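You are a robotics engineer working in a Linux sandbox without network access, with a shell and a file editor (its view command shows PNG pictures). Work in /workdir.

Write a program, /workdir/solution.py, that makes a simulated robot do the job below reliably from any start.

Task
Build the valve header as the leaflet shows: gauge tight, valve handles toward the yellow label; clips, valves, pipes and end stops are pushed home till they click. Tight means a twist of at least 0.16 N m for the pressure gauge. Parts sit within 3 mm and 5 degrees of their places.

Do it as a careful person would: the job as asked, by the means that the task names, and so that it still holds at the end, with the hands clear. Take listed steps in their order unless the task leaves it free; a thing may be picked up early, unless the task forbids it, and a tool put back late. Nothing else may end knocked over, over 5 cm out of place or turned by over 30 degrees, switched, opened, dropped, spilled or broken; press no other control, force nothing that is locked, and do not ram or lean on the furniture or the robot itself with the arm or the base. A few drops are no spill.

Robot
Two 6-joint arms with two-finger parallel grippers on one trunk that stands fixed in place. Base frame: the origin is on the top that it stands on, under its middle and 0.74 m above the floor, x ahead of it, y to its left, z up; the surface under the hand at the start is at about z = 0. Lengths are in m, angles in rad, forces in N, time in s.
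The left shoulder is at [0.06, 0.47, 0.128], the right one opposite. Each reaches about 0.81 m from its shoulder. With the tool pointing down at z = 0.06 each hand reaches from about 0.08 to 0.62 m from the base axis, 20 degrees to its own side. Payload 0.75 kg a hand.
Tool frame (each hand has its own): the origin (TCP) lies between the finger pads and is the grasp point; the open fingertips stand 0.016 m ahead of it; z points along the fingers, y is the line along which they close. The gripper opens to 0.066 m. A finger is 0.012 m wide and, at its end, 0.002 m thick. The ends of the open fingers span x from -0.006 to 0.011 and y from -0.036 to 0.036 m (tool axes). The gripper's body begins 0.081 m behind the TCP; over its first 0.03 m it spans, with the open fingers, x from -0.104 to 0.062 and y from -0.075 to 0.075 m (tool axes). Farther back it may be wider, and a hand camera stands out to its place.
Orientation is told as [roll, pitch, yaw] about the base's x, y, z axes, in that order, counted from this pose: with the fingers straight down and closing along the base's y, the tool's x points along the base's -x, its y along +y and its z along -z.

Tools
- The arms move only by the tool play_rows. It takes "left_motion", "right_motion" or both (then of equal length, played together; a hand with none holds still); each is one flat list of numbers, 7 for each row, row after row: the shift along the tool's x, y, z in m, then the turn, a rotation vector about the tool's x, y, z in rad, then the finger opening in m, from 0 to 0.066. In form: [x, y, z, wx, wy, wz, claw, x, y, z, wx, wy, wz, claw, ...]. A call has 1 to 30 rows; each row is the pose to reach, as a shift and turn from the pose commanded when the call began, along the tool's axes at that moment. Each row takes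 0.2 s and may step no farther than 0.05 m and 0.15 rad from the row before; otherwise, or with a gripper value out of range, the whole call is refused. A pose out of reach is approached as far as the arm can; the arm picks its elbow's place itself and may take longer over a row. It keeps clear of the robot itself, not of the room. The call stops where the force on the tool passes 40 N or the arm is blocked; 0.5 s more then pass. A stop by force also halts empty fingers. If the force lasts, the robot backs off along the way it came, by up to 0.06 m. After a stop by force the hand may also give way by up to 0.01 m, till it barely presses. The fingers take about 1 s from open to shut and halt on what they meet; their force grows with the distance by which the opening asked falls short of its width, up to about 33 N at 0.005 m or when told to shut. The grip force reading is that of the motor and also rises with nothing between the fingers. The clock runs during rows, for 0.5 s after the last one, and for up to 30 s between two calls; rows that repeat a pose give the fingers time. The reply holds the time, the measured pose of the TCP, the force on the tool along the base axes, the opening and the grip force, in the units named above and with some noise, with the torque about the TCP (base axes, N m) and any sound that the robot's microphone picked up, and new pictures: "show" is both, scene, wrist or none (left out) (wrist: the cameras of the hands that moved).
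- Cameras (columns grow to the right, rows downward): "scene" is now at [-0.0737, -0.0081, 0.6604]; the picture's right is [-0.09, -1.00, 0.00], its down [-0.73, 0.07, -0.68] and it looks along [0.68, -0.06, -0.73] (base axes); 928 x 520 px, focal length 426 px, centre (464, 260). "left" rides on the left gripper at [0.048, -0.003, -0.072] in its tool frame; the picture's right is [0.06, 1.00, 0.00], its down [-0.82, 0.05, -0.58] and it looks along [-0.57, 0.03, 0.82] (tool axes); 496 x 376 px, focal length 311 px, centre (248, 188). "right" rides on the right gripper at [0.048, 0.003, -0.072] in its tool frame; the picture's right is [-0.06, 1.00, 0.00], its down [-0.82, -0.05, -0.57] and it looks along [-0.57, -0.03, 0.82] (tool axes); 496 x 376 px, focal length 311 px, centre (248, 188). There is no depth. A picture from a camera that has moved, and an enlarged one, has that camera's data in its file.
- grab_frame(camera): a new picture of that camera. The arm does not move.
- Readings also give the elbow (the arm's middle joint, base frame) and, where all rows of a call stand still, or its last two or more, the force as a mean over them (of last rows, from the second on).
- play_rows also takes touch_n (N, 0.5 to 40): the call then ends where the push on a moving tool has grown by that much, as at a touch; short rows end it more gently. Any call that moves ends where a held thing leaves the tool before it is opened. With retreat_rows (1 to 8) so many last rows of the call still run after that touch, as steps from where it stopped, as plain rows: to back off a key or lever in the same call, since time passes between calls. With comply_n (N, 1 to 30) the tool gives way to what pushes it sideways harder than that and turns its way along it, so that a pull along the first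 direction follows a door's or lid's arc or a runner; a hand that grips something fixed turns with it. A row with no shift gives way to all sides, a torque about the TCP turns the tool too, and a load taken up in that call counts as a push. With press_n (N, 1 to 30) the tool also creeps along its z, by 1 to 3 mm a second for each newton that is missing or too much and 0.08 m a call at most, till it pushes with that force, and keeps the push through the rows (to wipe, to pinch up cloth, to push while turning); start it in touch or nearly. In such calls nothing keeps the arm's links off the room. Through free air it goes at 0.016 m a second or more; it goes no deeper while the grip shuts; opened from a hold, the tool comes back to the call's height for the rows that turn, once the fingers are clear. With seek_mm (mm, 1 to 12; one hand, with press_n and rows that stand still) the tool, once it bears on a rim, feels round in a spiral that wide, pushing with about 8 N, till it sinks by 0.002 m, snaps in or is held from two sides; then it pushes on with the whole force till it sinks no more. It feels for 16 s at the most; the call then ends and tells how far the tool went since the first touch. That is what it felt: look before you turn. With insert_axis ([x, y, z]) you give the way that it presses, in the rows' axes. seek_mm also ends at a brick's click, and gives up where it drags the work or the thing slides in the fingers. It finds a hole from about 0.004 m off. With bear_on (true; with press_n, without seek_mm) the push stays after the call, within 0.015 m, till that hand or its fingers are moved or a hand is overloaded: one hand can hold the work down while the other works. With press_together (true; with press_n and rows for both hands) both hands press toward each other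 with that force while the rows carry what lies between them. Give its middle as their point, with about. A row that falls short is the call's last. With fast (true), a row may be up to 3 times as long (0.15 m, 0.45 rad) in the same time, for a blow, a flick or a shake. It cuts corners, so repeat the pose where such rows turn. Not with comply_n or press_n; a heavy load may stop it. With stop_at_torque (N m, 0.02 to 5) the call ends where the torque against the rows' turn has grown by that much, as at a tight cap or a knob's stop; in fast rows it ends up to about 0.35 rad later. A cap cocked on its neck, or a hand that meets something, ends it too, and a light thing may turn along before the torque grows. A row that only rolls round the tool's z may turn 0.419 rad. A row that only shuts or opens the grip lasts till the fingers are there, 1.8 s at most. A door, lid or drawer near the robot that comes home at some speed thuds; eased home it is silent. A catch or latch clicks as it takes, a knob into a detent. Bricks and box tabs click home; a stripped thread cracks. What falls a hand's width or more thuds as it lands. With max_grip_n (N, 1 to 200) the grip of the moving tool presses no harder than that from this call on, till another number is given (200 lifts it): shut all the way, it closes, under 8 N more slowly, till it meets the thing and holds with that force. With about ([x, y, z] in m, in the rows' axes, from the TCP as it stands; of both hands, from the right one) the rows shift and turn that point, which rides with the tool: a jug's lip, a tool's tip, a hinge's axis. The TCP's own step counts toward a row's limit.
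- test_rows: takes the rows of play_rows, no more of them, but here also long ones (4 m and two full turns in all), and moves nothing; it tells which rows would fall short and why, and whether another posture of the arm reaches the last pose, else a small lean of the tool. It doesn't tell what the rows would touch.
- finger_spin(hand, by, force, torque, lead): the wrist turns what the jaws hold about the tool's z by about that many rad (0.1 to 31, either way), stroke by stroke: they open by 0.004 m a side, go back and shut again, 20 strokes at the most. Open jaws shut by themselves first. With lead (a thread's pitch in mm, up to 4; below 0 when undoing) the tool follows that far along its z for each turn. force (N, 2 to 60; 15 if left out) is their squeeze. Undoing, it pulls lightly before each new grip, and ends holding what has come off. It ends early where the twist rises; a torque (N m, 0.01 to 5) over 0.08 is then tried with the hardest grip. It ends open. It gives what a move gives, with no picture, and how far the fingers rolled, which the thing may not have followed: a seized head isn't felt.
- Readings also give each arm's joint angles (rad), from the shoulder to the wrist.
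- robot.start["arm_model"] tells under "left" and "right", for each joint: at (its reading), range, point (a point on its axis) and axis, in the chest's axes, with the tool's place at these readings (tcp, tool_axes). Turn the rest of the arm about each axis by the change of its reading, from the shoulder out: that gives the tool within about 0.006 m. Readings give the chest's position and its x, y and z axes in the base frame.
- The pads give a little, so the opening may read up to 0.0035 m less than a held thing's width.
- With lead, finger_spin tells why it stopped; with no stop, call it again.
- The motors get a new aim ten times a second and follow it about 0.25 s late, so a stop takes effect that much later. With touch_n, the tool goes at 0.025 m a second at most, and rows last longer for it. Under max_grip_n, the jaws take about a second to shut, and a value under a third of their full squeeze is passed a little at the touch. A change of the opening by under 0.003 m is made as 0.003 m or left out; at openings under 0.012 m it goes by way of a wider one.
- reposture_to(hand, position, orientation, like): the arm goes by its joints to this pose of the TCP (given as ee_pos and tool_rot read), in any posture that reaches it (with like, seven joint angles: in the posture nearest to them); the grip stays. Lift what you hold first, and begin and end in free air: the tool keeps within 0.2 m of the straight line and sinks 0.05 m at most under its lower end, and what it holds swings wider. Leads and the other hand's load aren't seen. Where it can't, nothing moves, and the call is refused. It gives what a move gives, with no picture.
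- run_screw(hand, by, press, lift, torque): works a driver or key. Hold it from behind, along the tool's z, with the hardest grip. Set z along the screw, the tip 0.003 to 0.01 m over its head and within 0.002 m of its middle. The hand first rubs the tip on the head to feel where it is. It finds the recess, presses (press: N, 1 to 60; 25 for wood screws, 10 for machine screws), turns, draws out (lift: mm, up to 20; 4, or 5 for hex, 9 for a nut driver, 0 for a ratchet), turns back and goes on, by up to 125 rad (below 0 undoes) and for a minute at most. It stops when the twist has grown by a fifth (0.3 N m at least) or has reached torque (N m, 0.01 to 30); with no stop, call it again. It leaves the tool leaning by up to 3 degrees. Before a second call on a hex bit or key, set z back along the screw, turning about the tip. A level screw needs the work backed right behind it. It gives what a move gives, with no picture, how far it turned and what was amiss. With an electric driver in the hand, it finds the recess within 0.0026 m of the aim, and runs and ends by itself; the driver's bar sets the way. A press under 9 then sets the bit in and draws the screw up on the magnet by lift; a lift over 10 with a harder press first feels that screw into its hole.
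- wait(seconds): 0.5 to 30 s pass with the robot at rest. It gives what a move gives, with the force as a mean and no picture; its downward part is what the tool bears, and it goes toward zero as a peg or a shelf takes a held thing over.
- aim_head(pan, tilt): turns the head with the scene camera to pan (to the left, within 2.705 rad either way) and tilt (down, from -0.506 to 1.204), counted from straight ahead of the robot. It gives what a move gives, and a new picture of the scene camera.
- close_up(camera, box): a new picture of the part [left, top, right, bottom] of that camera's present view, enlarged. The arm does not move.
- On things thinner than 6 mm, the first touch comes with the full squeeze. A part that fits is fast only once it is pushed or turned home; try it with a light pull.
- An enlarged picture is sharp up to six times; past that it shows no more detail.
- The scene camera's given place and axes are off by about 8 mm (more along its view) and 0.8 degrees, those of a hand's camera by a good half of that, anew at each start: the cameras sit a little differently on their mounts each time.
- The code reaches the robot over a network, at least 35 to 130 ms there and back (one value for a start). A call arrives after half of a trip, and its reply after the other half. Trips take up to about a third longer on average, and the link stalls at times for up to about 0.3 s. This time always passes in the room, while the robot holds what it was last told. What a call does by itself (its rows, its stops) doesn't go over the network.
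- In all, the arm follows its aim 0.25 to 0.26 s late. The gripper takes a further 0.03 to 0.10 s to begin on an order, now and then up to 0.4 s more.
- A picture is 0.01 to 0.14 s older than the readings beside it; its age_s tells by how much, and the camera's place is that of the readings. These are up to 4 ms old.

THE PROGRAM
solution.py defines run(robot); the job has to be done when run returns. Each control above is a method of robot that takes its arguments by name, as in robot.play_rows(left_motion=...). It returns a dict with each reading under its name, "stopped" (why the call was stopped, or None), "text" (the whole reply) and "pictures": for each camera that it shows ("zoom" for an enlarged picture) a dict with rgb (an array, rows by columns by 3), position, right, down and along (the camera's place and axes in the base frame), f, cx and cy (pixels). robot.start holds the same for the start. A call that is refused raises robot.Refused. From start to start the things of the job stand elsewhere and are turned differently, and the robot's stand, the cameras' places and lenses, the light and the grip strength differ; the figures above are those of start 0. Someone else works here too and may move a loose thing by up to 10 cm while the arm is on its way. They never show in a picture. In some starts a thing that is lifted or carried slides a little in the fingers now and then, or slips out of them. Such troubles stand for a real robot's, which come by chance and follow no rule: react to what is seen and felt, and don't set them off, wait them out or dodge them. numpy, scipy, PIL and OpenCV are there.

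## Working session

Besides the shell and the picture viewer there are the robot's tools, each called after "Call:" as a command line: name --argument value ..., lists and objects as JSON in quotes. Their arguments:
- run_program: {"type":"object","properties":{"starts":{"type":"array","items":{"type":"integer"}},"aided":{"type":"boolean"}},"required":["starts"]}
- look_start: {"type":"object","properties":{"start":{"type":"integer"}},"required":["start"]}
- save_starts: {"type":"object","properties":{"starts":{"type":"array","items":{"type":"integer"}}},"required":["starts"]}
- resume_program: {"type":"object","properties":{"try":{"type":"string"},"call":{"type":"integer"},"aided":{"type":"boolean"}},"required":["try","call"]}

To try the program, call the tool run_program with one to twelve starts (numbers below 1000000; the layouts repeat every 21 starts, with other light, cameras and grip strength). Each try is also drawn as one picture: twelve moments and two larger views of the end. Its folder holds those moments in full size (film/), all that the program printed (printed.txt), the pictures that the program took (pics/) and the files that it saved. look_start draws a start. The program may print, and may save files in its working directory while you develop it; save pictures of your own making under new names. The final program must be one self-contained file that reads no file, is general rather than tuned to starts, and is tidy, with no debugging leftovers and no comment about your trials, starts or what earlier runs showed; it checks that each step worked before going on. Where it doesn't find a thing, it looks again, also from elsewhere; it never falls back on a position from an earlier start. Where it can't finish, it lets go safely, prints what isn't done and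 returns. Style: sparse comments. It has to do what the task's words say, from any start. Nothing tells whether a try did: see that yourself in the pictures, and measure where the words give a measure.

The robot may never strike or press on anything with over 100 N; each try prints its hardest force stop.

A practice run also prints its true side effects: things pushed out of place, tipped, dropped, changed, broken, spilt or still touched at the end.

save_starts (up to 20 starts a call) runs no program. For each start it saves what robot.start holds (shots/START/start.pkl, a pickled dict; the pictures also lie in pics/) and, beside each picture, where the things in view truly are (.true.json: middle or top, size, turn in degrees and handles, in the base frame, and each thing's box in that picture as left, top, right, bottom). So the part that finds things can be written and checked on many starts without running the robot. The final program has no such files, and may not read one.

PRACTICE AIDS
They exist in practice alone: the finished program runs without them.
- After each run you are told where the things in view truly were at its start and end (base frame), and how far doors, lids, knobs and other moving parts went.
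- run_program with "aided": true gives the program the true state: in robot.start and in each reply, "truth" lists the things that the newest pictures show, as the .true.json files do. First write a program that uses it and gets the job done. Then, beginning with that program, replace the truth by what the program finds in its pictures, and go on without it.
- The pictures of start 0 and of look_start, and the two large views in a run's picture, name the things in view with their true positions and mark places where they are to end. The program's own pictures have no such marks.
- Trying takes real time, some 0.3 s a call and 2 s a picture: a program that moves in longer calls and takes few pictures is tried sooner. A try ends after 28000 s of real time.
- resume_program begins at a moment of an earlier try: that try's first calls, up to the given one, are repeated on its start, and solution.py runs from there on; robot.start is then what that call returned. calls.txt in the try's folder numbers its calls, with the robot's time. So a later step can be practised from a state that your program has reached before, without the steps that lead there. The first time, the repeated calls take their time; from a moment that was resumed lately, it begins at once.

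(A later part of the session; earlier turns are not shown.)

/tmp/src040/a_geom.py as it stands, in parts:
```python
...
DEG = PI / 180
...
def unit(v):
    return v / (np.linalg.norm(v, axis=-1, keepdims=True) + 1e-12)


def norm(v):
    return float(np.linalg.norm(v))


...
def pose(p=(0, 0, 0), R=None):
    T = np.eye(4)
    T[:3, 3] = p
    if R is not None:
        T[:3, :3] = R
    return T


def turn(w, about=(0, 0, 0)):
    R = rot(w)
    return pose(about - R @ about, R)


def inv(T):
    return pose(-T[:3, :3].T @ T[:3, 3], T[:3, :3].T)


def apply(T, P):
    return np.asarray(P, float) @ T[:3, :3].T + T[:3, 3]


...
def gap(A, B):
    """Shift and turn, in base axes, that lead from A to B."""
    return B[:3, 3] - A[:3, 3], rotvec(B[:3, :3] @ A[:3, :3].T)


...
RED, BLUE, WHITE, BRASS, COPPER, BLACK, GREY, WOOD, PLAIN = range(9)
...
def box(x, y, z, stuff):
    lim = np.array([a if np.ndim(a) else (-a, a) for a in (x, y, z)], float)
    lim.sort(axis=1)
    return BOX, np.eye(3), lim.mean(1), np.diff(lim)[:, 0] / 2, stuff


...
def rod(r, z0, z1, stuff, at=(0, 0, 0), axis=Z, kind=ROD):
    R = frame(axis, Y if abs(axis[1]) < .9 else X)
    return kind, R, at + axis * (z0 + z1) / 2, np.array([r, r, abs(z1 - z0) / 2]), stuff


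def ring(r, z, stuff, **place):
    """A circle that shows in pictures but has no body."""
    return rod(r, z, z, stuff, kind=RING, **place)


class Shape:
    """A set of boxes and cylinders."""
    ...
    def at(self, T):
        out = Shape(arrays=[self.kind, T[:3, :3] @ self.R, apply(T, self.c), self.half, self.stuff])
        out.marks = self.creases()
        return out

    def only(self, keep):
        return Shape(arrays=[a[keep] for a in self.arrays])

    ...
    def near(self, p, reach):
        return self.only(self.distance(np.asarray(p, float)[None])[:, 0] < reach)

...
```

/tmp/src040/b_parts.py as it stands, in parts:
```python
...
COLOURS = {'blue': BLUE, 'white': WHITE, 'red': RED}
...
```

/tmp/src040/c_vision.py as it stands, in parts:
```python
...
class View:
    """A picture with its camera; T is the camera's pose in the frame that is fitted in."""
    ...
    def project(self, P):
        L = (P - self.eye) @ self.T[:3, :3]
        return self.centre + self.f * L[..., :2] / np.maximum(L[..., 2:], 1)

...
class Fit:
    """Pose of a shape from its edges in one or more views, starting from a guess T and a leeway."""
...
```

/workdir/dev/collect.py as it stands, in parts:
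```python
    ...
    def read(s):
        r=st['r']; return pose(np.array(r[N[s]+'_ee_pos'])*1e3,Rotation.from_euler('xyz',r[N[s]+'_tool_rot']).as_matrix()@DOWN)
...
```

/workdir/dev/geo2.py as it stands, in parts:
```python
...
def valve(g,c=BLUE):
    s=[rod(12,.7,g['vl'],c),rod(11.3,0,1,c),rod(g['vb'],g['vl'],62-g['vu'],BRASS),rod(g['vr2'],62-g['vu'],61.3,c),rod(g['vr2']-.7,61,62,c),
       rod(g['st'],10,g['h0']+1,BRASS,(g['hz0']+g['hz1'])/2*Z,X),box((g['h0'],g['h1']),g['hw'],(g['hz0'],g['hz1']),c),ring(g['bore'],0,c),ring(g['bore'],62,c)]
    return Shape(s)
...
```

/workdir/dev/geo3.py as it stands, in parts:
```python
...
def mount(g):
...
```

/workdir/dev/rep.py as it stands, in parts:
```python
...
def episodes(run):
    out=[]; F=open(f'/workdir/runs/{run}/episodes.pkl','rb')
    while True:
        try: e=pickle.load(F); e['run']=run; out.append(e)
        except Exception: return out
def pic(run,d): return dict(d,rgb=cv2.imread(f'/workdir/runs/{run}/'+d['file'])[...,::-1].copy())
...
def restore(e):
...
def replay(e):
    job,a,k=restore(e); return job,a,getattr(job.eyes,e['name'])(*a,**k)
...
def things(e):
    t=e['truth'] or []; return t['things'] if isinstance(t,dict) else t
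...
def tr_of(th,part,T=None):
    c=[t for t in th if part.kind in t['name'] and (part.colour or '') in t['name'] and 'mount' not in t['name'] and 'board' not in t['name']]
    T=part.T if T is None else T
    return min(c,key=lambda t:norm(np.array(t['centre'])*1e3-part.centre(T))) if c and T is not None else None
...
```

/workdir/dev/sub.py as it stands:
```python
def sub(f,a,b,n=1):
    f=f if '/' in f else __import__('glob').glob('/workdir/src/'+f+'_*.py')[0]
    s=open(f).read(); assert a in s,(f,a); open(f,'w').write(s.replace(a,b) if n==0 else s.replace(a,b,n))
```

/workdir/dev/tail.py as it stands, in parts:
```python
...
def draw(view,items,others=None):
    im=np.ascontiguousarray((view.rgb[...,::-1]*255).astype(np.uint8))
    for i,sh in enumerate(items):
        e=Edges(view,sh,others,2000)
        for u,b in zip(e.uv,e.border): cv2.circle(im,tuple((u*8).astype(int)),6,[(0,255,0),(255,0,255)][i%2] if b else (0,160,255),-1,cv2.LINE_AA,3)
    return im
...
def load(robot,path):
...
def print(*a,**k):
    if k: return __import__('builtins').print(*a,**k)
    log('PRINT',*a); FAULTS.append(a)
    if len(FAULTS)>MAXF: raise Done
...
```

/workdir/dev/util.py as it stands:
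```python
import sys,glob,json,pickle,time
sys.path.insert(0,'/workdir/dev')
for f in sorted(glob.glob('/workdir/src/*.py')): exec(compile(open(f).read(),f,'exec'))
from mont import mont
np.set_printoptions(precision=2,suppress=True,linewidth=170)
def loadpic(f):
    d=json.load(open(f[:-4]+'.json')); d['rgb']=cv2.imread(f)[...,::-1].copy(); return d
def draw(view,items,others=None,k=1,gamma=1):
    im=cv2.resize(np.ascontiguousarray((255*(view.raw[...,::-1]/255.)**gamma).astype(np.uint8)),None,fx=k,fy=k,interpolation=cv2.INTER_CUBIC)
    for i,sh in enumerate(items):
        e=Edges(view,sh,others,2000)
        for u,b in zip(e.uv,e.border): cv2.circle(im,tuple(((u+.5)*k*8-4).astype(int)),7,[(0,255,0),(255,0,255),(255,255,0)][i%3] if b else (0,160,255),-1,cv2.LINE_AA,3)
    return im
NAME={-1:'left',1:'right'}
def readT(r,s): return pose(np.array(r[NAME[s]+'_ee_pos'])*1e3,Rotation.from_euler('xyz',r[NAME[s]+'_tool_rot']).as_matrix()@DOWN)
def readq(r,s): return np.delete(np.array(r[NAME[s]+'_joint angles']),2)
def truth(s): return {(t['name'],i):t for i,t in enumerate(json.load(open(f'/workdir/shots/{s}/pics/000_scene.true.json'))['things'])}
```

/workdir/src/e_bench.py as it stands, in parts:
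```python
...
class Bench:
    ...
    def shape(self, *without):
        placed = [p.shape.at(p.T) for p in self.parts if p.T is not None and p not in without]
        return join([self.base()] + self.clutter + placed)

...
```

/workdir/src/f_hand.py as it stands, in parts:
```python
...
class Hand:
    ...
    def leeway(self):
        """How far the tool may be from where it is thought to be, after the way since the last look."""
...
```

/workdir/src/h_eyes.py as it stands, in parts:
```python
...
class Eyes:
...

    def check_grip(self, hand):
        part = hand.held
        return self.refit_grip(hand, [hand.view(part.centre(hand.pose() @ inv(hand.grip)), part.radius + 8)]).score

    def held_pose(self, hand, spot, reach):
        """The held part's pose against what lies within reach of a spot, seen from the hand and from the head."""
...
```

View /tmp/m.png

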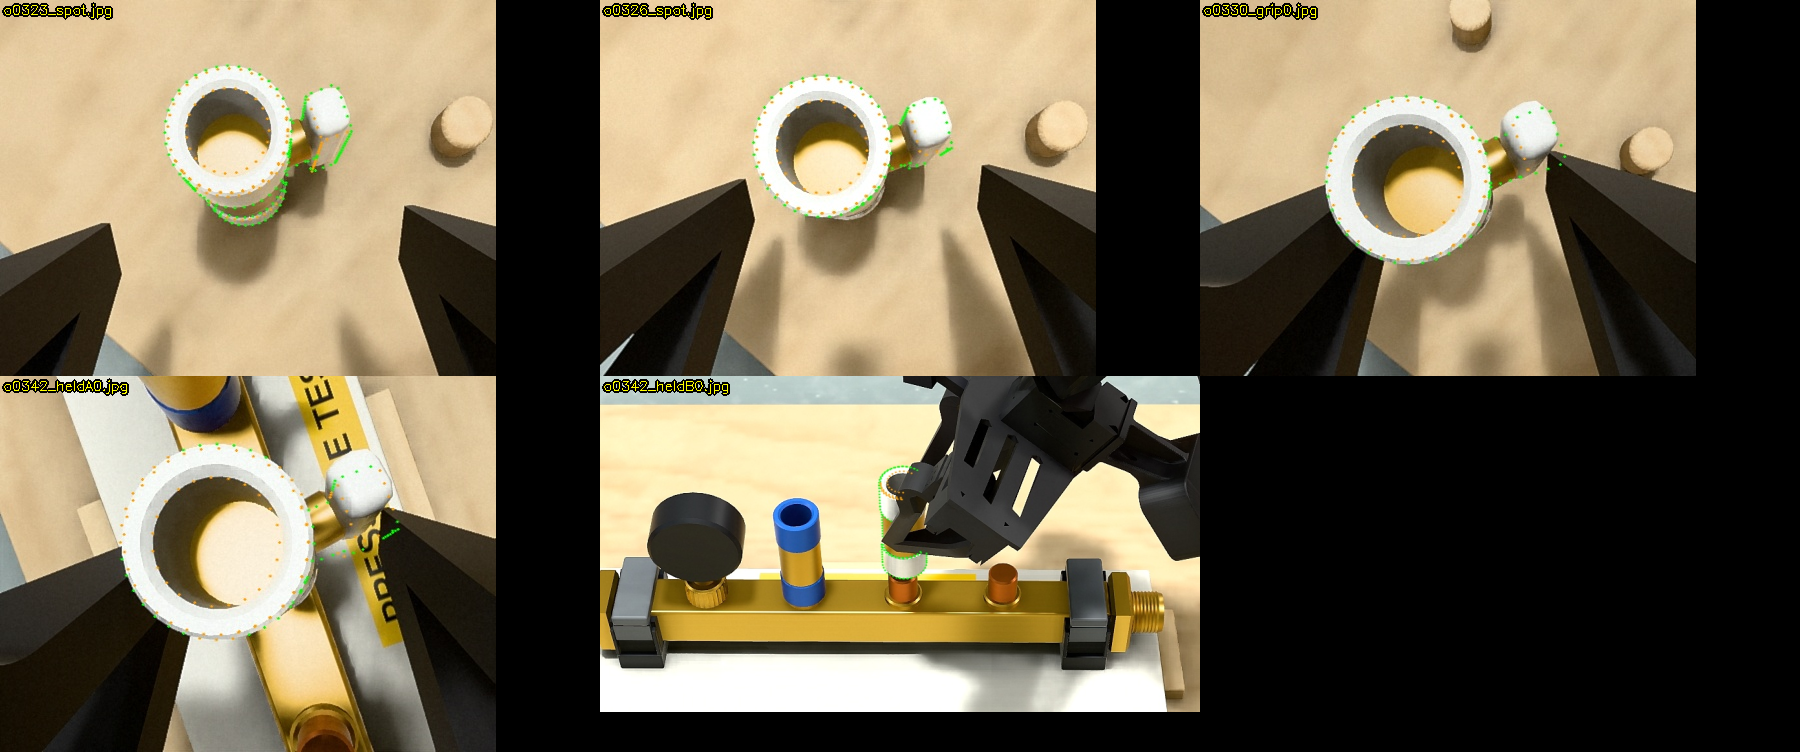

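```bash
cd /workdir && sed -n 118,265p src/c_vision.py
```

```text
    def __init__(self, view, shape, others=None, most=500):
        self.view = view
        k, u, d = shape.outline(view.eye)
        P = shape.points(k, u)
        keep = np.flatnonzero(view.inside(view.project(P)) & (view.depth(P) > 15))
        keep = keep[shape.cast(view.eye, P[keep], .08)[1] > 1 - .4 / view.depth(P[keep])]
        if len(keep) > 1.5 * most:
            keep = keep[np.linspace(0, len(keep) - 1, int(1.5 * most)).astype(int)]
        k, u, d, P = k[keep], u[keep], d[keep], P[keep]
        uv, z = view.project(P), view.depth(P)
        t = view.project(P + .1 * np.einsum('nij,nj->ni', shape.R[k], d)) - uv
        n = unit(np.c_[-t[:, 1], t[:, 0]])
        good = np.linalg.norm(t, axis=1) * z / view.f > .02
        whole = shape + others
        sides = []
        for s in (-1, 1):
            first, far = whole.cast(view.eye, view.eye + view.rays(uv + 2 * s * n) * z[:, None])
            sides.append(np.where(np.isfinite(far), whole.stuff[first], -1))
            good &= ~((first >= len(shape.kind)) & (far < 1 - 6 / z))
        self.k, self.u, self.P, self.uv, self.z, self.n = (a[good] for a in (k, u, P, uv, z, n))
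        self.behind, self.ahead = sides[0][good], sides[1][good]
        self.border = self.behind != self.ahead
        self.count = len(self.P)

    def slope(self, about):
        """Pixel shift of each point for a shift and a turn of the shape about a point."""
        R = self.view.T[:3, :3]
        xy = (self.uv - self.view.centre) / self.view.f
        J = (R.T[None, :2] - xy[..., None] * R[:, 2]) * (self.view.f / self.z)[:, None, None]
        return np.concatenate([J, np.cross((self.P - about)[:, None], J)], -1)

    def support(self, uv, blur, pick=slice(None)):
        """How well the picture shows these edges at the places uv (points by tries by 2)."""
        n, behind, ahead = self.n[pick], self.behind[pick], self.ahead[pick]
        n = n.astype(np.float32)[:, None]
        e = self.view.field(None, blur, uv)
        plain = e[..., 0] * (n[..., 0] ** 2 - n[..., 1] ** 2) + e[..., 1] * 2 * n[..., 0] * n[..., 1]
        out = .4 * np.clip(plain, -.3, 1)
        signed, count = np.zeros_like(out), np.zeros((len(out), 1), np.float32)
        for stuff in self.view.stuff:
            sign = (ahead == stuff).astype(np.float32) - (behind == stuff)
            i = np.flatnonzero(sign)
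            if len(i):
                g = self.view.field(stuff, blur, uv[i])
                signed[i] += sign[i, None] * (g[..., 0] * n[i, :, 0] + g[..., 1] * n[i, :, 1])
                count[i] += 1
        return out + .6 * np.clip(signed / np.sqrt(np.maximum(count, 1)), -.5, 1)

    def measure(self, reach):
        """Offset along the normal to the likeliest edge near each point, and its weight."""
        steps = np.arange(-np.ceil(reach) - 1, np.ceil(reach) + 1.1, .5)
        uv = self.uv[:, None] + steps[:, None] * self.n[:, None]
        colour = sample(self.view.smooth, uv)
        g = np.linalg.norm(colour[:, 2:] - colour[:, :-2], axis=-1)
        fit = np.maximum(self.support(uv[:, 2:-2], 1.5), 0)
        mid = g[:, 1:-1]
        merit = fit * mid / (mid + .02) * ((mid >= g[:, 2:]) & (mid >= g[:, :-2]))
        i = (merit * np.exp(-(steps[2:-2] / reach) ** 2)).argmax(1)
        j = np.arange(self.count)
        a, b, c = g[j, i], g[j, i + 1], g[j, i + 2]
        return steps[i + 2] + .25 * np.clip((c - a) / (2 * b - a - c + 1e-9), -1, 1), merit[j, i]


def leeway(shift, spin, axes=np.eye(3)):
    """Six columns that span the likely shifts (mm) and turns (degrees) along the given axes."""
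    S = np.zeros((6, 6))
    S[:3, :3] = axes[:3, :3] * shift
    S[3:, 3:] = axes[:3, :3] * spin * DEG
    return S


def moved_cov(cov, by):
    """A covariance of shift and turn, told for a point that lies by so much from the present one."""
    A = np.eye(6)
    A[:3, 3:] = np.cross(np.eye(3), by).T
    return A @ cov @ A.T


class Fit:
    """Pose of a shape from its edges in one or more views, starting from a guess T and a leeway."""

    def __init__(self, views, shape, T, S, others=None, about=(0, 0, 0), search=True, tries=500):
        self.views, self.shape, self.others, self.S = views, shape, others, S
        self.start, self.about = T, apply(T, about)
        self.x = np.zeros(6)
        self.score, self.count, self.explained, self.cov = 0., 0, 0., S @ S.T
        if search:
            self.search(tries)
        self.refine((5, 3, 2, 1.5) if search else (7, 4, 2.5, 1.5))

    @property
    def T(self):
        m = self.S @ self.x
        return shifted(turn(m[3:], self.about), m[:3]) @ self.start

    def edges(self, most=500):
        shape = self.shape.at(self.T)
        found = [Edges(v, shape, self.others, most) for v in self.views]
        pivot = self.about + (self.S @ self.x)[:3]
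        return [(e, e.slope(pivot) @ self.S) for e in found if e.count]

    def search(self, tries):
        swarm, shrink = None, 1.
        for blur in (12, 6, 6, 3, 3, 1.5):
            seen = self.edges(130)
            if not seen:
                return
            J = np.concatenate([j for _, j in seen])
            size = np.sqrt((J ** 2).sum(1).mean(0)) + 1e-6
            if swarm is None:
                if blur > 3 and size.max() < 1.2 * blur:
                    continue
                swarm = RNG.normal(size=(3 * tries, 6))
            else:
                jitter = RNG.normal(size=(tries, 6)) * np.minimum(.7 * blur / size, shrink)
                jitter[:len(swarm)] = 0
                swarm = np.resize(swarm, (tries, 6)) + jitter
            shrink *= .7
            score = 0
            for e, j in seen:
                uv = e.uv[:, None] + (j @ (swarm - self.x).T).transpose(0, 2, 1)
                score = score + e.support(uv, blur).sum(0)
            score = score / len(J) - .004 * (swarm ** 2).sum(1)
            swarm = swarm[np.argsort(-score)[:tries // 12]]
            self.x = swarm[0].copy()

    def refine(self, reaches):
        for reach in reaches:
            seen = self.edges()
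            if not seen:
                self.score, self.count, self.explained = 0., 0, 0.
                return
            J = np.concatenate([np.einsum('ni,nij->nj', e.n, j) for e, j in seen])
            off, merit = (np.concatenate(a) for a in zip(*(e.measure(reach) for e, _ in seen)))
            step = np.zeros(6)
            for _ in range(5):
                miss = off - J @ step
                w = merit / (1 + (miss / (reach / 2.5)) ** 2) ** 2 * min(1, 150 / len(J))
                H = J.T @ (w[:, None] * J) + np.eye(6)
                step = np.linalg.solve(H, J.T @ (w * off) - self.x)
            self.x = self.x + step
        hit = merit * np.exp(-(miss / 1.5) ** 2)
        border = np.concatenate([e.border for e, _ in seen])
        self.count = int(border.sum())
        self.score = float(hit.sum() / (self.count + .4 * (len(J) - self.count) + 10))
        self.cov = self.S @ np.linalg.inv(H) @ self.S.T
        crowd = np.concatenate([np.exp(-cdist(e.uv, e.uv, 'sqeuclidean') / 100).sum(1) for e, _ in seen])
        self.explained = float(((hit - .08) / crowd).sum())
```

```bash
cd /workdir && python3 - <<'E'
exec(open('dev/sub.py').read())
sub('h',"""    def check_grip(self, hand):
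""","""    def handle(self, view, valve, T, hidden):
        \"\"\"The valve at T, turned about its axis to where its handle shows.\"\"\"
        lever = valve.shape.c[:, 0] > 5
        others = hidden + valve.shape.only(~lever).at(T)
        fits = [Fit([view], valve.shape.only(lever), T @ turn(a * DEG * Z), leeway(.2, [.1, .1, 4], T), others, 31 * Z, tries=60)
                for a in (0, -8, 8, -16, 16)]
        return max(fits, key=lambda f: f.explained)

    def check_grip(self, hand):
""")
E
sed -n 95,135p src/a_geom.py; cat > /tmp/v.py <<'E'
exec(open('/workdir/dev/rep.py').read())
out=[]
runs=sorted(os.path.basename(p) for p in glob.glob('/workdir/runs/0[34]*') if os.path.basename(p)[:3]>='039')[int(sys.argv[1])::2]
yaw=lambda job,T:np.degrees(np.arctan2(*(job.bench.mount[:3,:3].T@T[:3,0])[1::-1]))
for run in runs:
    E=[e for e in episodes(run) if e['name']=='held_pose']; last={}
    for e in E:
        S=pickle.loads(e['head'])[0]; held=[h['held'] for h in S['hands'] if h['held']]
        if held and 'valve' in held[0]: last[held[0]]=e
    for name,e in last.items():
        job,a,k=restore(e); hand=a[0]; views=[]; f=hand.view
        hand.view=lambda *x:views.append(f(*x)) or views[-1]
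        T,s=job.eyes.held_pose(*a,**k); part=hand.held
        A=hand.pose()@inv(hand.grip)
        fit=job.eyes.handle(views[0],part,A,hand.shape()+job.bench.shape(part).near(A[:3,3],120))
        d=np.degrees(gap(A,fit.T)[1][2]); t=tr_of(things(e),part,T); tilt=np.degrees(np.arccos(-hand.pose()[2,2]))
        err=yaw(job,T)-(t['yaw']-90)
        print(run,e['n'],name[:2],'w%.0f lean %.0f'%(hand.width,tilt),'err %.1f -> %.1f'%(err,err+d),'score %.2f n %d ex %.1f sd %.1f'%(fit.score,fit.count,fit.explained,np.degrees(np.sqrt(fit.cov[5,5]))),flush=True)
        cv2.imwrite(f'/tmp/v_{run}_{e["n"]}.jpg',draw(views[0],[part.shape.at(A),fit.shape.at(fit.T)],fit.others))
E
python3 /tmp/v.py 0 > /tmp/v0.txt & python3 /tmp/v.py 1 > /tmp/v1.txt; wait; cat /tmp/v0.txt /tmp/v1.txt | sort
```

```text
# ---------------------------------------------------------------- solids

RED, BLUE, WHITE, BRASS, COPPER, BLACK, GREY, WOOD, PLAIN = range(9)
BOX, ROD, RING = range(3)


def box(x, y, z, stuff):
    lim = np.array([a if np.ndim(a) else (-a, a) for a in (x, y, z)], float)
    lim.sort(axis=1)
    return BOX, np.eye(3), lim.mean(1), np.diff(lim)[:, 0] / 2, stuff


def slab(a, b, across, wide, thick, stuff):
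    """A box from a to b that reaches by wide toward across; thick is its span along the third axis."""
    a, b = np.array(a, float), np.array(b, float)
    R = frame(b - a, across)
    _, _, c, half, _ = box((0, wide), thick, (0, norm(b - a)), stuff)
    return BOX, R, a + R @ c, half, stuff


def rod(r, z0, z1, stuff, at=(0, 0, 0), axis=Z, kind=ROD):
    R = frame(axis, Y if abs(axis[1]) < .9 else X)
    return kind, R, at + axis * (z0 + z1) / 2, np.array([r, r, abs(z1 - z0) / 2]), stuff


def ring(r, z, stuff, **place):
    """A circle that shows in pictures but has no body."""
    return rod(r, z, z, stuff, kind=RING, **place)


class Shape:
    """A set of boxes and cylinders."""

    def __init__(self, solids=(), arrays=None):
        self.arrays = arrays or [np.array(a) for a in zip(*solids)]
        self.kind, self.R, self.c, self.half, self.stuff = self.arrays
        self.marks = None

    def at(self, T):
039_start45 712 bl w36 lean 22 err 2.2 -> -1.0 score 0.16 n 24 ex 1.7 sd 0.6
039_start45 778 wh w36 lean 15 err -1.5 -> -3.2 score 0.26 n 29 ex 1.9 sd 0.7
039_start45 846 re w36 lean 0 err -0.5 -> 0.1 score 0.12 n 66 ex 1.9 sd 0.8
039_start48 344 bl w36 lean 23 err 2.3 -> 2.3 score 0.19 n 18 ex 2.9 sd 0.8
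039_start48 394 wh w36 lean 16 err -2.1 -> -1.4 score 0.30 n 33 ex 2.2 sd 0.8
039_start48 431 re w23 lean 28 err 2.2 -> 1.8 score 0.21 n 34 ex 2.0 sd 0.6
039_start50 372 bl w36 lean 38 err -1.8 -> -1.7 score 0.18 n 40 ex 1.5 sd 0.6
039_start50 447 wh w37 lean 28 err 0.6 -> 0.7 score 0.14 n 15 ex 1.5 sd 0.7
039_start50 497 re w36 lean 22 err -0.3 -> -0.6 score 0.13 n 18 ex 1.6 sd 0.7
040_start44 347 bl w36 lean 45 err -0.4 -> 0.6 score 0.19 n 45 ex 3.5 sd 0.6
040_start44 398 wh w36 lean 22 err -1.6 -> -1.3 score 0.13 n 16 ex 1.1 sd 0.7
040_start44 431 re w36 lean 24 err -2.0 -> -1.5 score 0.19 n 27 ex 1.8 sd 0.5
040_start45 321 bl w36 lean 22 err -1.0 -> -1.4 score 0.13 n 23 ex 0.8 sd 0.6
040_start45 390 wh w36 lean 15 err -1.4 -> -0.3 score 0.25 n 19 ex 2.1 sd 0.6
040_start45 460 re w36 lean 0 err 3.9 -> -0.8 score 0.13 n 56 ex 1.8 sd 0.9
040_start46 338 bl w36 lean 51 err 0.4 -> 0.5 score 0.23 n 34 ex 2.6 sd 1.2
040_start46 387 wh w36 lean 38 err -0.2 -> -0.9 score 0.17 n 29 ex 1.3 sd 0.7
040_start46 434 re w36 lean 23 err -1.2 -> -2.0 score 0.15 n 17 ex 1.5 sd 0.8
040_start47 301 bl w36 lean 45 err 0.8 -> 0.3 score 0.17 n 48 ex 2.5 sd 0.7
040_start47 372 wh w36 lean 38 err -0.0 -> 0.6 score 0.21 n 40 ex 3.2 sd 0.6
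040_start47 439 re w36 lean 20 err -0.7 -> -0.3 score 0.13 n 16 ex 1.5 sd 0.7
040_start50 331 bl w36 lean 52 err -3.3 -> -1.3 score 0.15 n 45 ex 1.7 sd 1.3
040_start50 398 wh w36 lean 38 err 0.4 -> 0.2 score 0.20 n 41 ex 3.5 sd 0.7
040_start50 448 re w36 lean 22 err -1.2 -> -1.5 score 0.15 n 17 ex 1.9 sd 0.7
040_start51 413 bl w36 lean 38 err 0.3 -> 0.4 score 0.15 n 44 ex 1.9 sd 0.8
040_start51 498 wh w36 lean 40 err 0.5 -> 0.4 score 0.17 n 35 ex 2.1 sd 0.7
040_start51 551 re w36 lean 21 err -1.0 -> -0.9 score 0.14 n 22 ex 1.7 sd 0.7
040_start52 479 bl w36 lean 45 err 2.2 -> 2.4 score 0.16 n 45 ex 1.5 sd 0.7
040_start52 564 wh w36 lean 38 err 2.9 -> 3.1 score 0.22 n 27 ex 1.2 sd 0.6
040_start52 617 re w36 lean 21 err 0.8 -> 1.3 score 0.16 n 21 ex 2.4 sd 0.9
040_start53 329 bl w36 lean 38 err -1.1 -> -1.3 score 0.20 n 40 ex 1.7 sd 0.5
040_start53 394 wh w36 lean 37 err 0.6 -> 0.1 score 0.16 n 38 ex 2.3 sd 0.7
040_start53 460 re w36 lean 23 err -1.2 -> -1.2 score 0.17 n 18 ex 2.6 sd 0.6
041_start42 328 bl w36 lean 38 err 3.2 -> 3.3 score 0.18 n 40 ex 1.4 sd 0.5
041_start43 371 bl w36 lean 24 err 1.0 -> 1.3 score 0.19 n 21 ex 2.6 sd 0.6
041_start43 422 wh w36 lean 15 err -2.1 -> -3.2 score 0.28 n 31 ex 2.4 sd 0.6
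041_start43 471 re w36 lean 0 err -0.1 -> 2.5 score 0.20 n 59 ex 2.6 sd 0.8
042_start42 398 wh w36 lean 30 err 1.8 -> 2.0 score 0.18 n 20 ex 1.1 sd 0.5
042_start42 470 re w36 lean 22 err -1.3 -> -1.3 score 0.27 n 20 ex 3.8 sd 0.6
043_start55 328 bl w36 lean 46 err 2.2 -> -0.4 score 0.17 n 46 ex 3.2 sd 0.7
043_start55 421 wh w36 lean 60 err 3.0 -> -1.6 score 0.16 n 52 ex 1.4 sd 1.5
043_start55 488 re w36 lean 23 err -1.9 -> -1.9 score 0.19 n 21 ex 2.0 sd 0.5
043_start58 307 bl w36 lean 45 err -2.1 -> -1.1 score 0.18 n 50 ex 2.3 sd 0.6
043_start58 364 wh w36 lean 30 err 0.1 -> -0.2 score 0.21 n 18 ex 3.0 sd 0.6
043_start58 433 re w36 lean 22 err 0.7 -> -0.0 score 0.16 n 19 ex 2.1 sd 0.8
043_start59 310 bl w36 lean 23 err -0.0 -> 1.0 score 0.19 n 18 ex 2.9 sd 0.7
043_start59 355 wh w36 lean 15 err -3.0 -> -1.7 score 0.29 n 31 ex 2.6 sd 0.7
043_start59 405 re w36 lean 0 err -0.3 -> -3.9 score 0.18 n 57 ex 2.5 sd 0.7
043_start61 298 bl w36 lean 46 err -1.2 -> -1.3 score 0.17 n 45 ex 2.7 sd 0.7
043_start61 351 wh w36 lean 31 err -0.0 -> 0.9 score 0.17 n 14 ex 1.8 sd 0.6
043_start61 424 re w36 lean 23 err -2.0 -> -1.6 score 0.18 n 19 ex 2.1 sd 0.7
043_start62 292 bl w36 lean 45 err -0.1 -> 1.0 score 0.21 n 45 ex 3.4 sd 0.6
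043_start62 342 wh w36 lean 33 err -9.3 -> -2.5 score 0.14 n 25 ex 1.3 sd 0.6
043_start62 417 re w36 lean 23 err -2.6 -> 1.6 score 0.13 n 22 ex 1.5 sd 0.7
```

```bash
cd /tmp && python3 /workdir/dev/mont.py /tmp/m.png 3 1.25 v_043_start62_342.jpg v_043_start59_405.jpg v_041_start43_422.jpg v_041_start42_328.jpg v_040_start52_564.jpg v_043_start62_417.jpg
```

```text
(no output)
```

View /tmp/m.png

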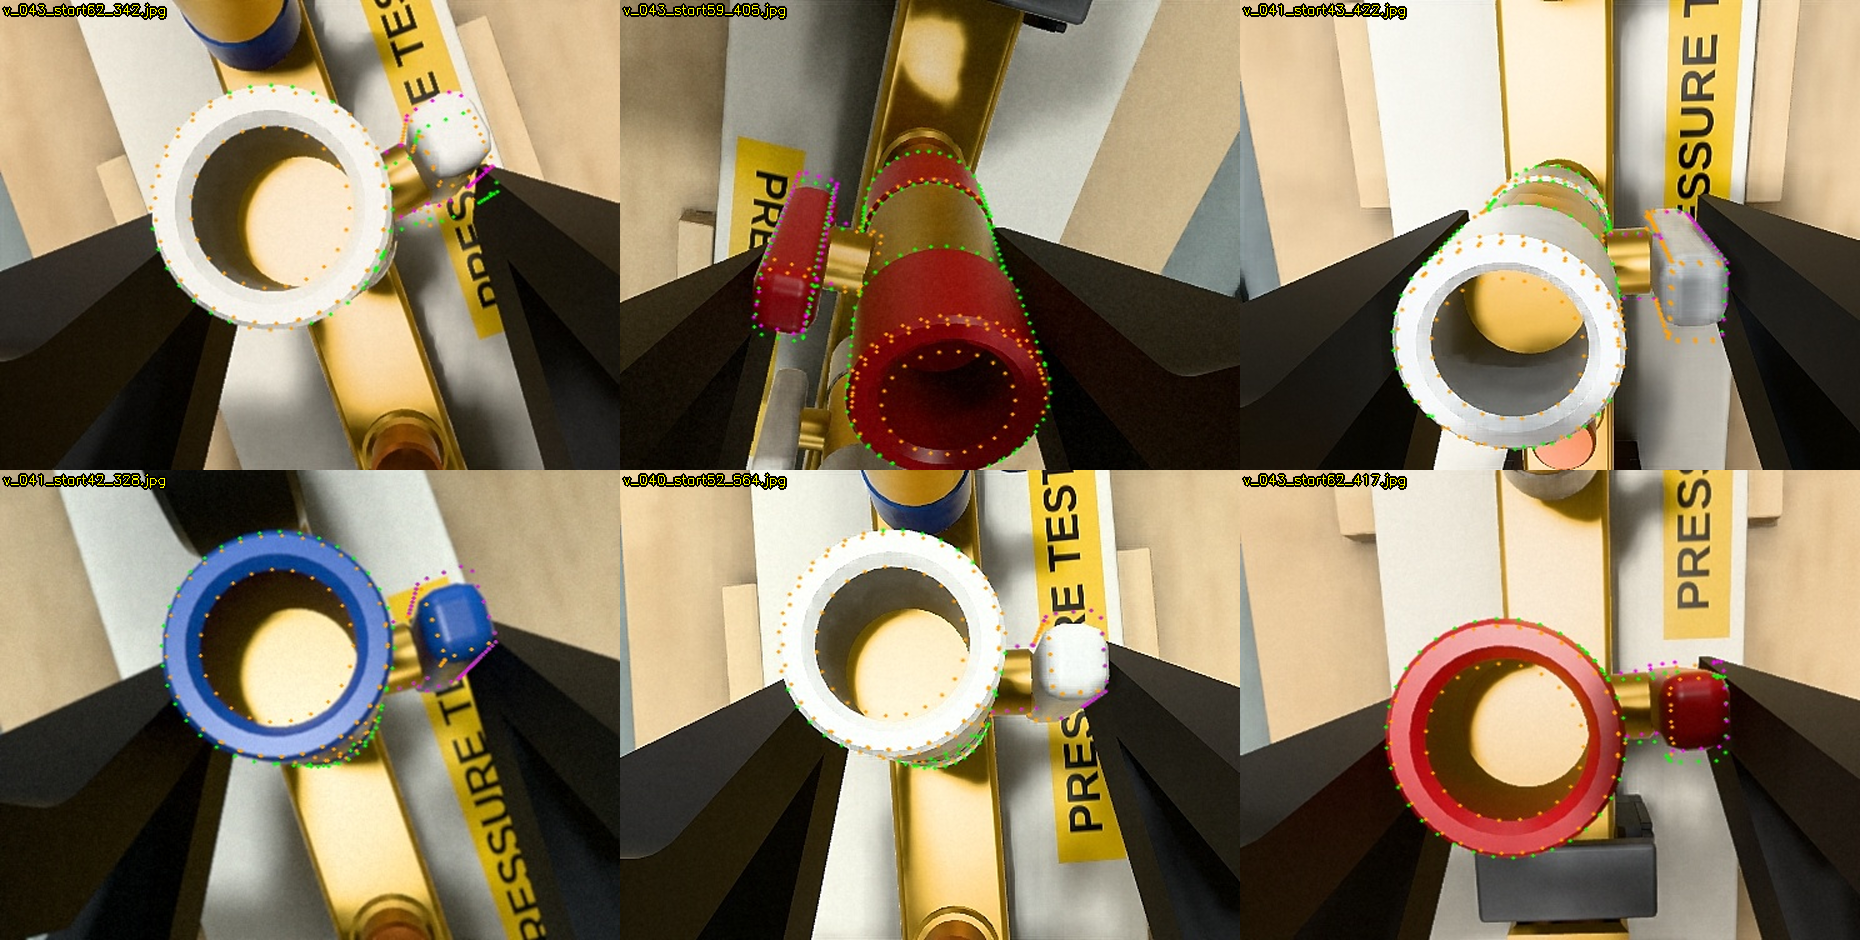

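```bash
cd /workdir && cat > /tmp/w.py <<'E'
exec(open('/workdir/dev/rep.py').read())
c=[]
for run in sorted(os.path.basename(p) for p in glob.glob('/workdir/runs/04[03]*')):
    for e in episodes(run):
        if e['name']=='ends':
            L,a,k=pickle.loads(e['head'])
            if 'valve' in a[1][1] and 'white' not in a[1][1]:
                V,T=a[0][2],a[2][1]; eye=apply(inv(T),V[:3,3])-[22,0,30]
                if norm(eye)<200: c.append((unit(eye),norm(eye),e))
ims=[]
for key in (lambda x:-x[0][0],lambda x:-abs(x[0][1])):
  for d,r,e in sorted(c,key=key)[:4]:
    job,a,T=replay(e); v=a[0]; im=draw(v,[a[1].shape.at(T)],a[3],k=3,gamma=.7); u=(v.project(apply(T,[18,0,30]))*3).astype(int)
    im=cv2.copyMakeBorder(im,300,300,300,300,cv2.BORDER_CONSTANT)[u[1]+70:u[1]+530,u[0]+70:u[0]+530]; ims.append(im); print(d,r)
cv2.imwrite('/tmp/m.png',np.vstack([np.hstack(ims[:4]),np.hstack(ims[4:])]))
E
python3 /tmp/w.py
```

```text
[-0.03  0.38  0.92] 105.25541755543868
[-0.03  1.    0.04] 107.9505099481718
[-0.04  0.31  0.95] 137.82534567219997
[-0.04 -0.37  0.93] 112.78500916222596
[-0.03  1.    0.04] 107.9505099481718
[-0.11  0.99  0.03] 139.18117055186974
[-0.1   0.99  0.08] 103.69211643703721
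[-0.13  0.99  0.07] 136.51433795817408
```

View /tmp/m.png

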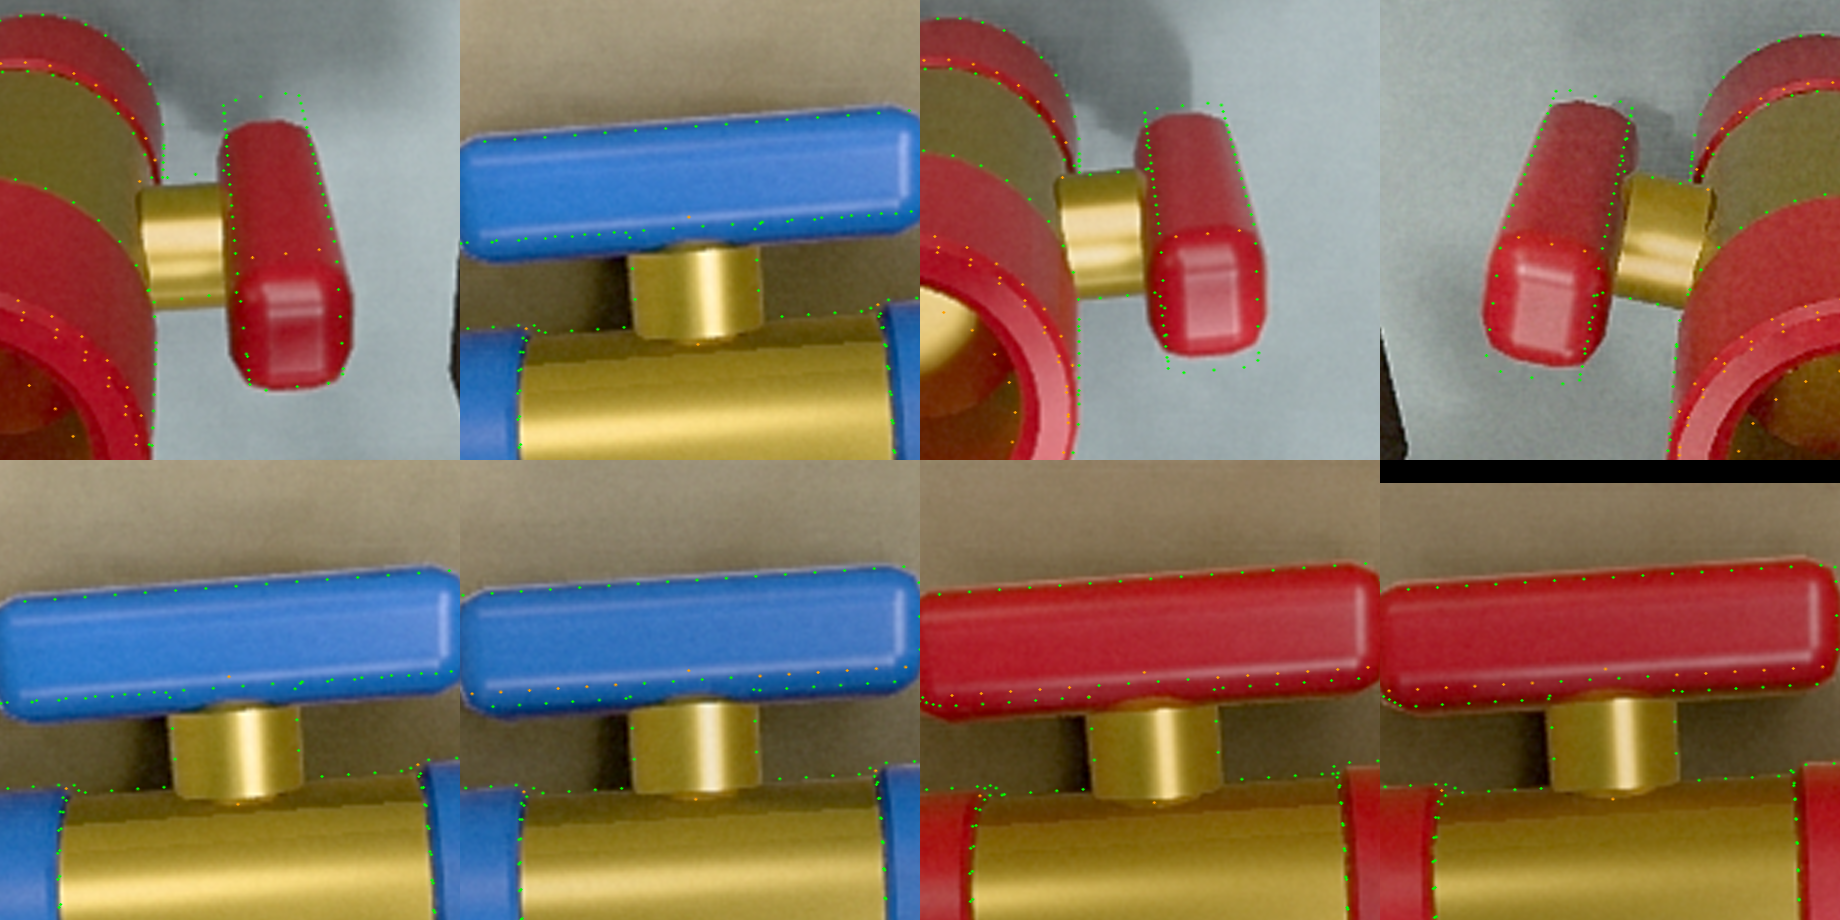

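```bash
cd /workdir && cat > /tmp/v.py <<'E'
exec(open('/workdir/dev/rep.py').read())
out=[]
runs=sorted(os.path.basename(p) for p in glob.glob('/workdir/runs/0[34]*') if os.path.basename(p)[:3]>='037')[int(sys.argv[1])::2]
yaw=lambda job,T:np.degrees(np.arctan2(*(job.bench.mount[:3,:3].T@T[:3,0])[1::-1]))
for run in runs:
    E=[e for e in episodes(run) if e['name']=='held_pose']; last={}
    for e in E:
        S=pickle.loads(e['head'])[0]; held=[h['held'] for h in S['hands'] if h['held']]
        if held and 'valve' in held[0]: last[held[0]]=e
    for name,e in last.items():
        try: job,a,k=restore(e)
        except Exception: continue
        hand=a[0]; views=[]; f=hand.view
        hand.view=lambda *x:views.append(f(*x)) or views[-1]
        T,s=job.eyes.held_pose(*a,**k); part=hand.held
        A=hand.pose()@inv(hand.grip); t=tr_of(things(e),part,T); hd=tr_of(things(e),job.bench['header'])
        out.append(dict(run=run,n=e['n'],pic=e['pics'][0],gain=hand.gain,VT=views[0].T,A=A,name=name,err=yaw(job,T)-(t['yaw']-(hd['yaw'] if hd else 90)),others=(hand.shape()+job.bench.shape(part).near(A[:3,3],120)).arrays))
pickle.dump(out,open(f'/tmp/vy{sys.argv[1]}.pkl','wb'))
E
python3 /tmp/v.py 0 & python3 /tmp/v.py 1; wait
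cat > /tmp/v2.py <<'E'
exec(open('/workdir/dev/rep.py').read())
Dt=sum((pickle.load(open(f'/tmp/vy{i}.pkl','rb')) for i in (0,1)),[])
for d in Dt: d['v']=View(pic(d['run'],d['pic']),d['gain']); d['v'].T=d['VT']
body=lambda c:[rod(12,.7,16.8,c),rod(11.3,0,1,c),rod(11.3,16.8,43.8,BRASS),rod(12,43.8,61.3,c),rod(11.3,61,62,c),ring(7.8,0,c),ring(7.8,62,c)]
stem=lambda r=4.6:[rod(r,10,18,BRASS,30*Z,X)]
M={'old':lambda c:stem(4.8)+[box((18.3,25),5.1,(12.6,47.2),c)],
 'b45':lambda c:stem()+[box((17.2,25),4.5,(13.6,46.4),c)],
 'b42':lambda c:stem()+[box((17.2,25),4.2,(13.6,46.4),c)],
 'b39':lambda c:stem()+[box((17.2,25),3.9,(13.4,46.6),c)],
 'b42x':lambda c:stem(4.4)+[box((17.4,24.8),4.2,(13.8,46.2),c)],
 'cross':lambda c:stem()+[box((17.1,25.1),3.6,(13.6,46.4),c),box((18.3,23.9),5,(14.8,45.2),c)],
 'rods':lambda c:stem()+[box((17.1,25.1),3.3,(14.5,45.5),c),box((18,24.2),5,(15.2,44.8),c)]+[rod(2.2,18,24.2,c,np.array([0,y,z]),X) for y in (-2.8,2.8) for z in (15.2,44.8)],
 'stem':lambda c:stem(4.5),
}
e0=np.array([d['err'] for d in Dt]); print(len(Dt),'now rms %.2f'%np.sqrt((e0**2).mean()),np.sort(np.abs(e0))[-5:])
for key in list(M)[int(sys.argv[1])::2]:
    E=[];S=[]
    for d in Dt:
        c=COLOURS[d['name'].split()[0]]; T=d['A']; others=Shape(arrays=d['others'])+Shape(body(c)).at(T)
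        fits=[Fit([d['v']],Shape(M[key](c)),T@turn(a*DEG*Z),leeway(.2,[.1,.1,4],T),others,31*Z,tries=60) for a in (0,-8,8)]
        f=max(fits,key=lambda f:f.explained); E.append(d['err']+np.degrees(gap(T,f.T)[1][2])); S.append(f.score)
    E=np.array(E); print(key,'mean %.2f rms %.2f'%(E.mean(),np.sqrt((E**2).mean())),np.sort(np.abs(E))[-5:],'score %.2f'%np.mean(S),flush=True)
E
python3 /tmp/v2.py 0 & python3 /tmp/v2.py 1; wait
```

```text
60 now rms 2.06 [3.2  3.6  3.94 4.07 9.53]
b45 mean 0.15 rms 1.54 [2.68 3.43 3.78 5.72 6.18] score 0.21
60 now rms 2.06 [3.2  3.6  3.94 4.07 9.53]
old mean -0.05 rms 1.67 [3.14 3.2  3.3  3.99 4.18] score 0.18
b39 mean 0.37 rms 1.68 [3.32 3.77 4.26 5.25 5.31] score 0.21
b42 mean 0.43 rms 1.53 [2.72 3.31 5.06 5.51 5.93] score 0.22
b42x mean 0.38 rms 1.42 [2.88 3.04 3.18 4.51 4.78] score 0.19
cross mean 0.06 rms 1.51 [3.28 3.5  3.69 5.42 5.56] score 0.21
stem mean 0.05 rms 2.76 [5.12 6.91 7.46 8.4  9.9 ] score 0.13
rods mean 0.09 rms 1.06 [1.47 1.88 2.72 2.93 5.01] score 0.18
```

```bash
cd /workdir && cat > /tmp/v3.py <<'E'
exec(open('/tmp/v2.py').read().split("M={")[0])
def lever(c,r=2.2,w=5,x0=17.1,x1=25.1,z0=13,z1=47,sr=4.6,yb=3.3):
    return stem(sr)+[box((x0,x1),yb,(z0+1.5,z1-1.5),c),box((x0+.9,x1-.9),w,(z0+r,z1-r),c)]+[rod(r,x0+.9,x1-.9,c,np.array([0,y,z]),X) for y in (r-w,w-r) for z in (z0+r,z1-r)]
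V=[{},dict(r=2.5),dict(w=4.8),dict(sr=4.4),dict(z0=13.3,z1=46.7),dict(r=2)]
for kw in V[int(sys.argv[1])::2]:
    R=[]
    for d in Dt:
        c=COLOURS[d['name'].split()[0]]; T=d['A']; others=Shape(arrays=d['others'])+Shape(body(c)).at(T)
        fits=[Fit([d['v']],Shape(lever(c,**kw)),T@turn(a*DEG*Z),leeway(.2,[.1,.1,2],T),others,31*Z,search=False) for a in range(-15,16,3)]
        R.append([(np.degrees(gap(T,f.T)[1][2]),f.explained,f.score) for f in fits])
    R=np.array(R); e0=np.array([d['err'] for d in Dt])
    for name,m in (('ex',R[...,1]),('sc',R[...,2]),('ex+pr',R[...,1]-.003*R[...,0]**2)):
        E=e0+R[np.arange(len(R)),m.argmax(1),0]; print(kw,name,'mean %.2f rms %.2f'%(E.mean(),np.sqrt((E**2).mean())),np.sort(np.abs(E))[-5:],'score %.3f'%R[...,2].max(1).mean(),[(Dt[i]['run'],Dt[i]['n']) for i in np.argsort(-np.abs(E))[:2]],flush=True)
E
python3 /tmp/v3.py 0 & python3 /tmp/v3.py 1; wait
```

```text
{} ex mean 0.13 rms 1.24 [1.88 1.93 3.36 3.86 5.78] score 0.178 [('043_start55', 421), ('040_start46', 338)]
{} sc mean 0.03 rms 1.10 [1.88 1.93 3.36 3.66 3.86] score 0.178 [('040_start46', 338), ('043_start55', 421)]
{} ex+pr mean 0.28 rms 1.09 [1.88 1.93 3.36 3.66 3.86] score 0.178 [('040_start46', 338), ('043_start55', 421)]
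{'r': 2.5} ex mean 0.05 rms 1.91 [ 2.04  2.29  4.01  5.23 12.2 ] score 0.183 [('043_start55', 421), ('040_start50', 331)]
{'r': 2.5} sc mean 0.01 rms 1.91 [ 1.97  2.04  4.01  5.23 12.2 ] score 0.183 [('043_start55', 421), ('040_start50', 331)]
{'r': 2.5} ex+pr mean 0.29 rms 1.05 [2.04 2.29 3.32 3.66 4.01] score 0.183 [('040_start46', 338), ('043_start55', 421)]
{'w': 4.8} ex mean 0.20 rms 1.88 [ 1.78  2.08  3.7   5.23 11.84] score 0.195 [('043_start55', 421), ('040_start50', 331)]
{'w': 4.8} sc mean 0.25 rms 1.16 [1.78 2.08 3.56 3.7  5.23] score 0.195 [('040_start50', 331), ('040_start46', 338)]
{'w': 4.8} ex+pr mean 0.43 rms 1.07 [1.78 2.08 3.35 3.65 3.7 ] score 0.195 [('040_start46', 338), ('043_start55', 421)]
{'sr': 4.4} ex mean 0.07 rms 1.22 [1.87 2.2  3.38 3.98 5.78] score 0.168 [('043_start55', 421), ('040_start46', 338)]
{'sr': 4.4} sc mean 0.01 rms 1.16 [2.09 2.2  3.38 3.62 3.98] score 0.168 [('040_start46', 338), ('043_start55', 421)]
{'sr': 4.4} ex+pr mean 0.23 rms 1.07 [1.87 2.2  3.38 3.57 3.98] score 0.168 [('040_start46', 338), ('043_start55', 421)]
{'z0': 13.3, 'z1': 46.7} ex mean 0.13 rms 1.31 [1.98 2.17 4.04 5.18 5.71] score 0.179 [('043_start55', 421), ('040_start50', 331)]
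{'z0': 13.3, 'z1': 46.7} sc mean 0.13 rms 1.22 [1.98 2.26 3.67 4.04 5.18] score 0.179 [('040_start50', 331), ('040_start46', 338)]
{'z0': 13.3, 'z1': 46.7} ex+pr mean 0.26 rms 1.06 [1.98 2.17 3.22 3.78 4.04] score 0.179 [('040_start46', 338), ('043_start55', 421)]
{'r': 2} ex mean 0.13 rms 1.08 [1.82 2.11 3.37 3.62 3.74] score 0.176 [('043_start55', 421), ('040_start46', 338)]
{'r': 2} sc mean 0.01 rms 1.07 [1.55 1.99 3.37 3.62 3.8 ] score 0.176 [('043_start55', 421), ('040_start46', 338)]
{'r': 2} ex+pr mean 0.15 rms 1.08 [1.82 2.11 3.37 3.62 3.74] score 0.176 [('043_start55', 421), ('040_start46', 338)]
```

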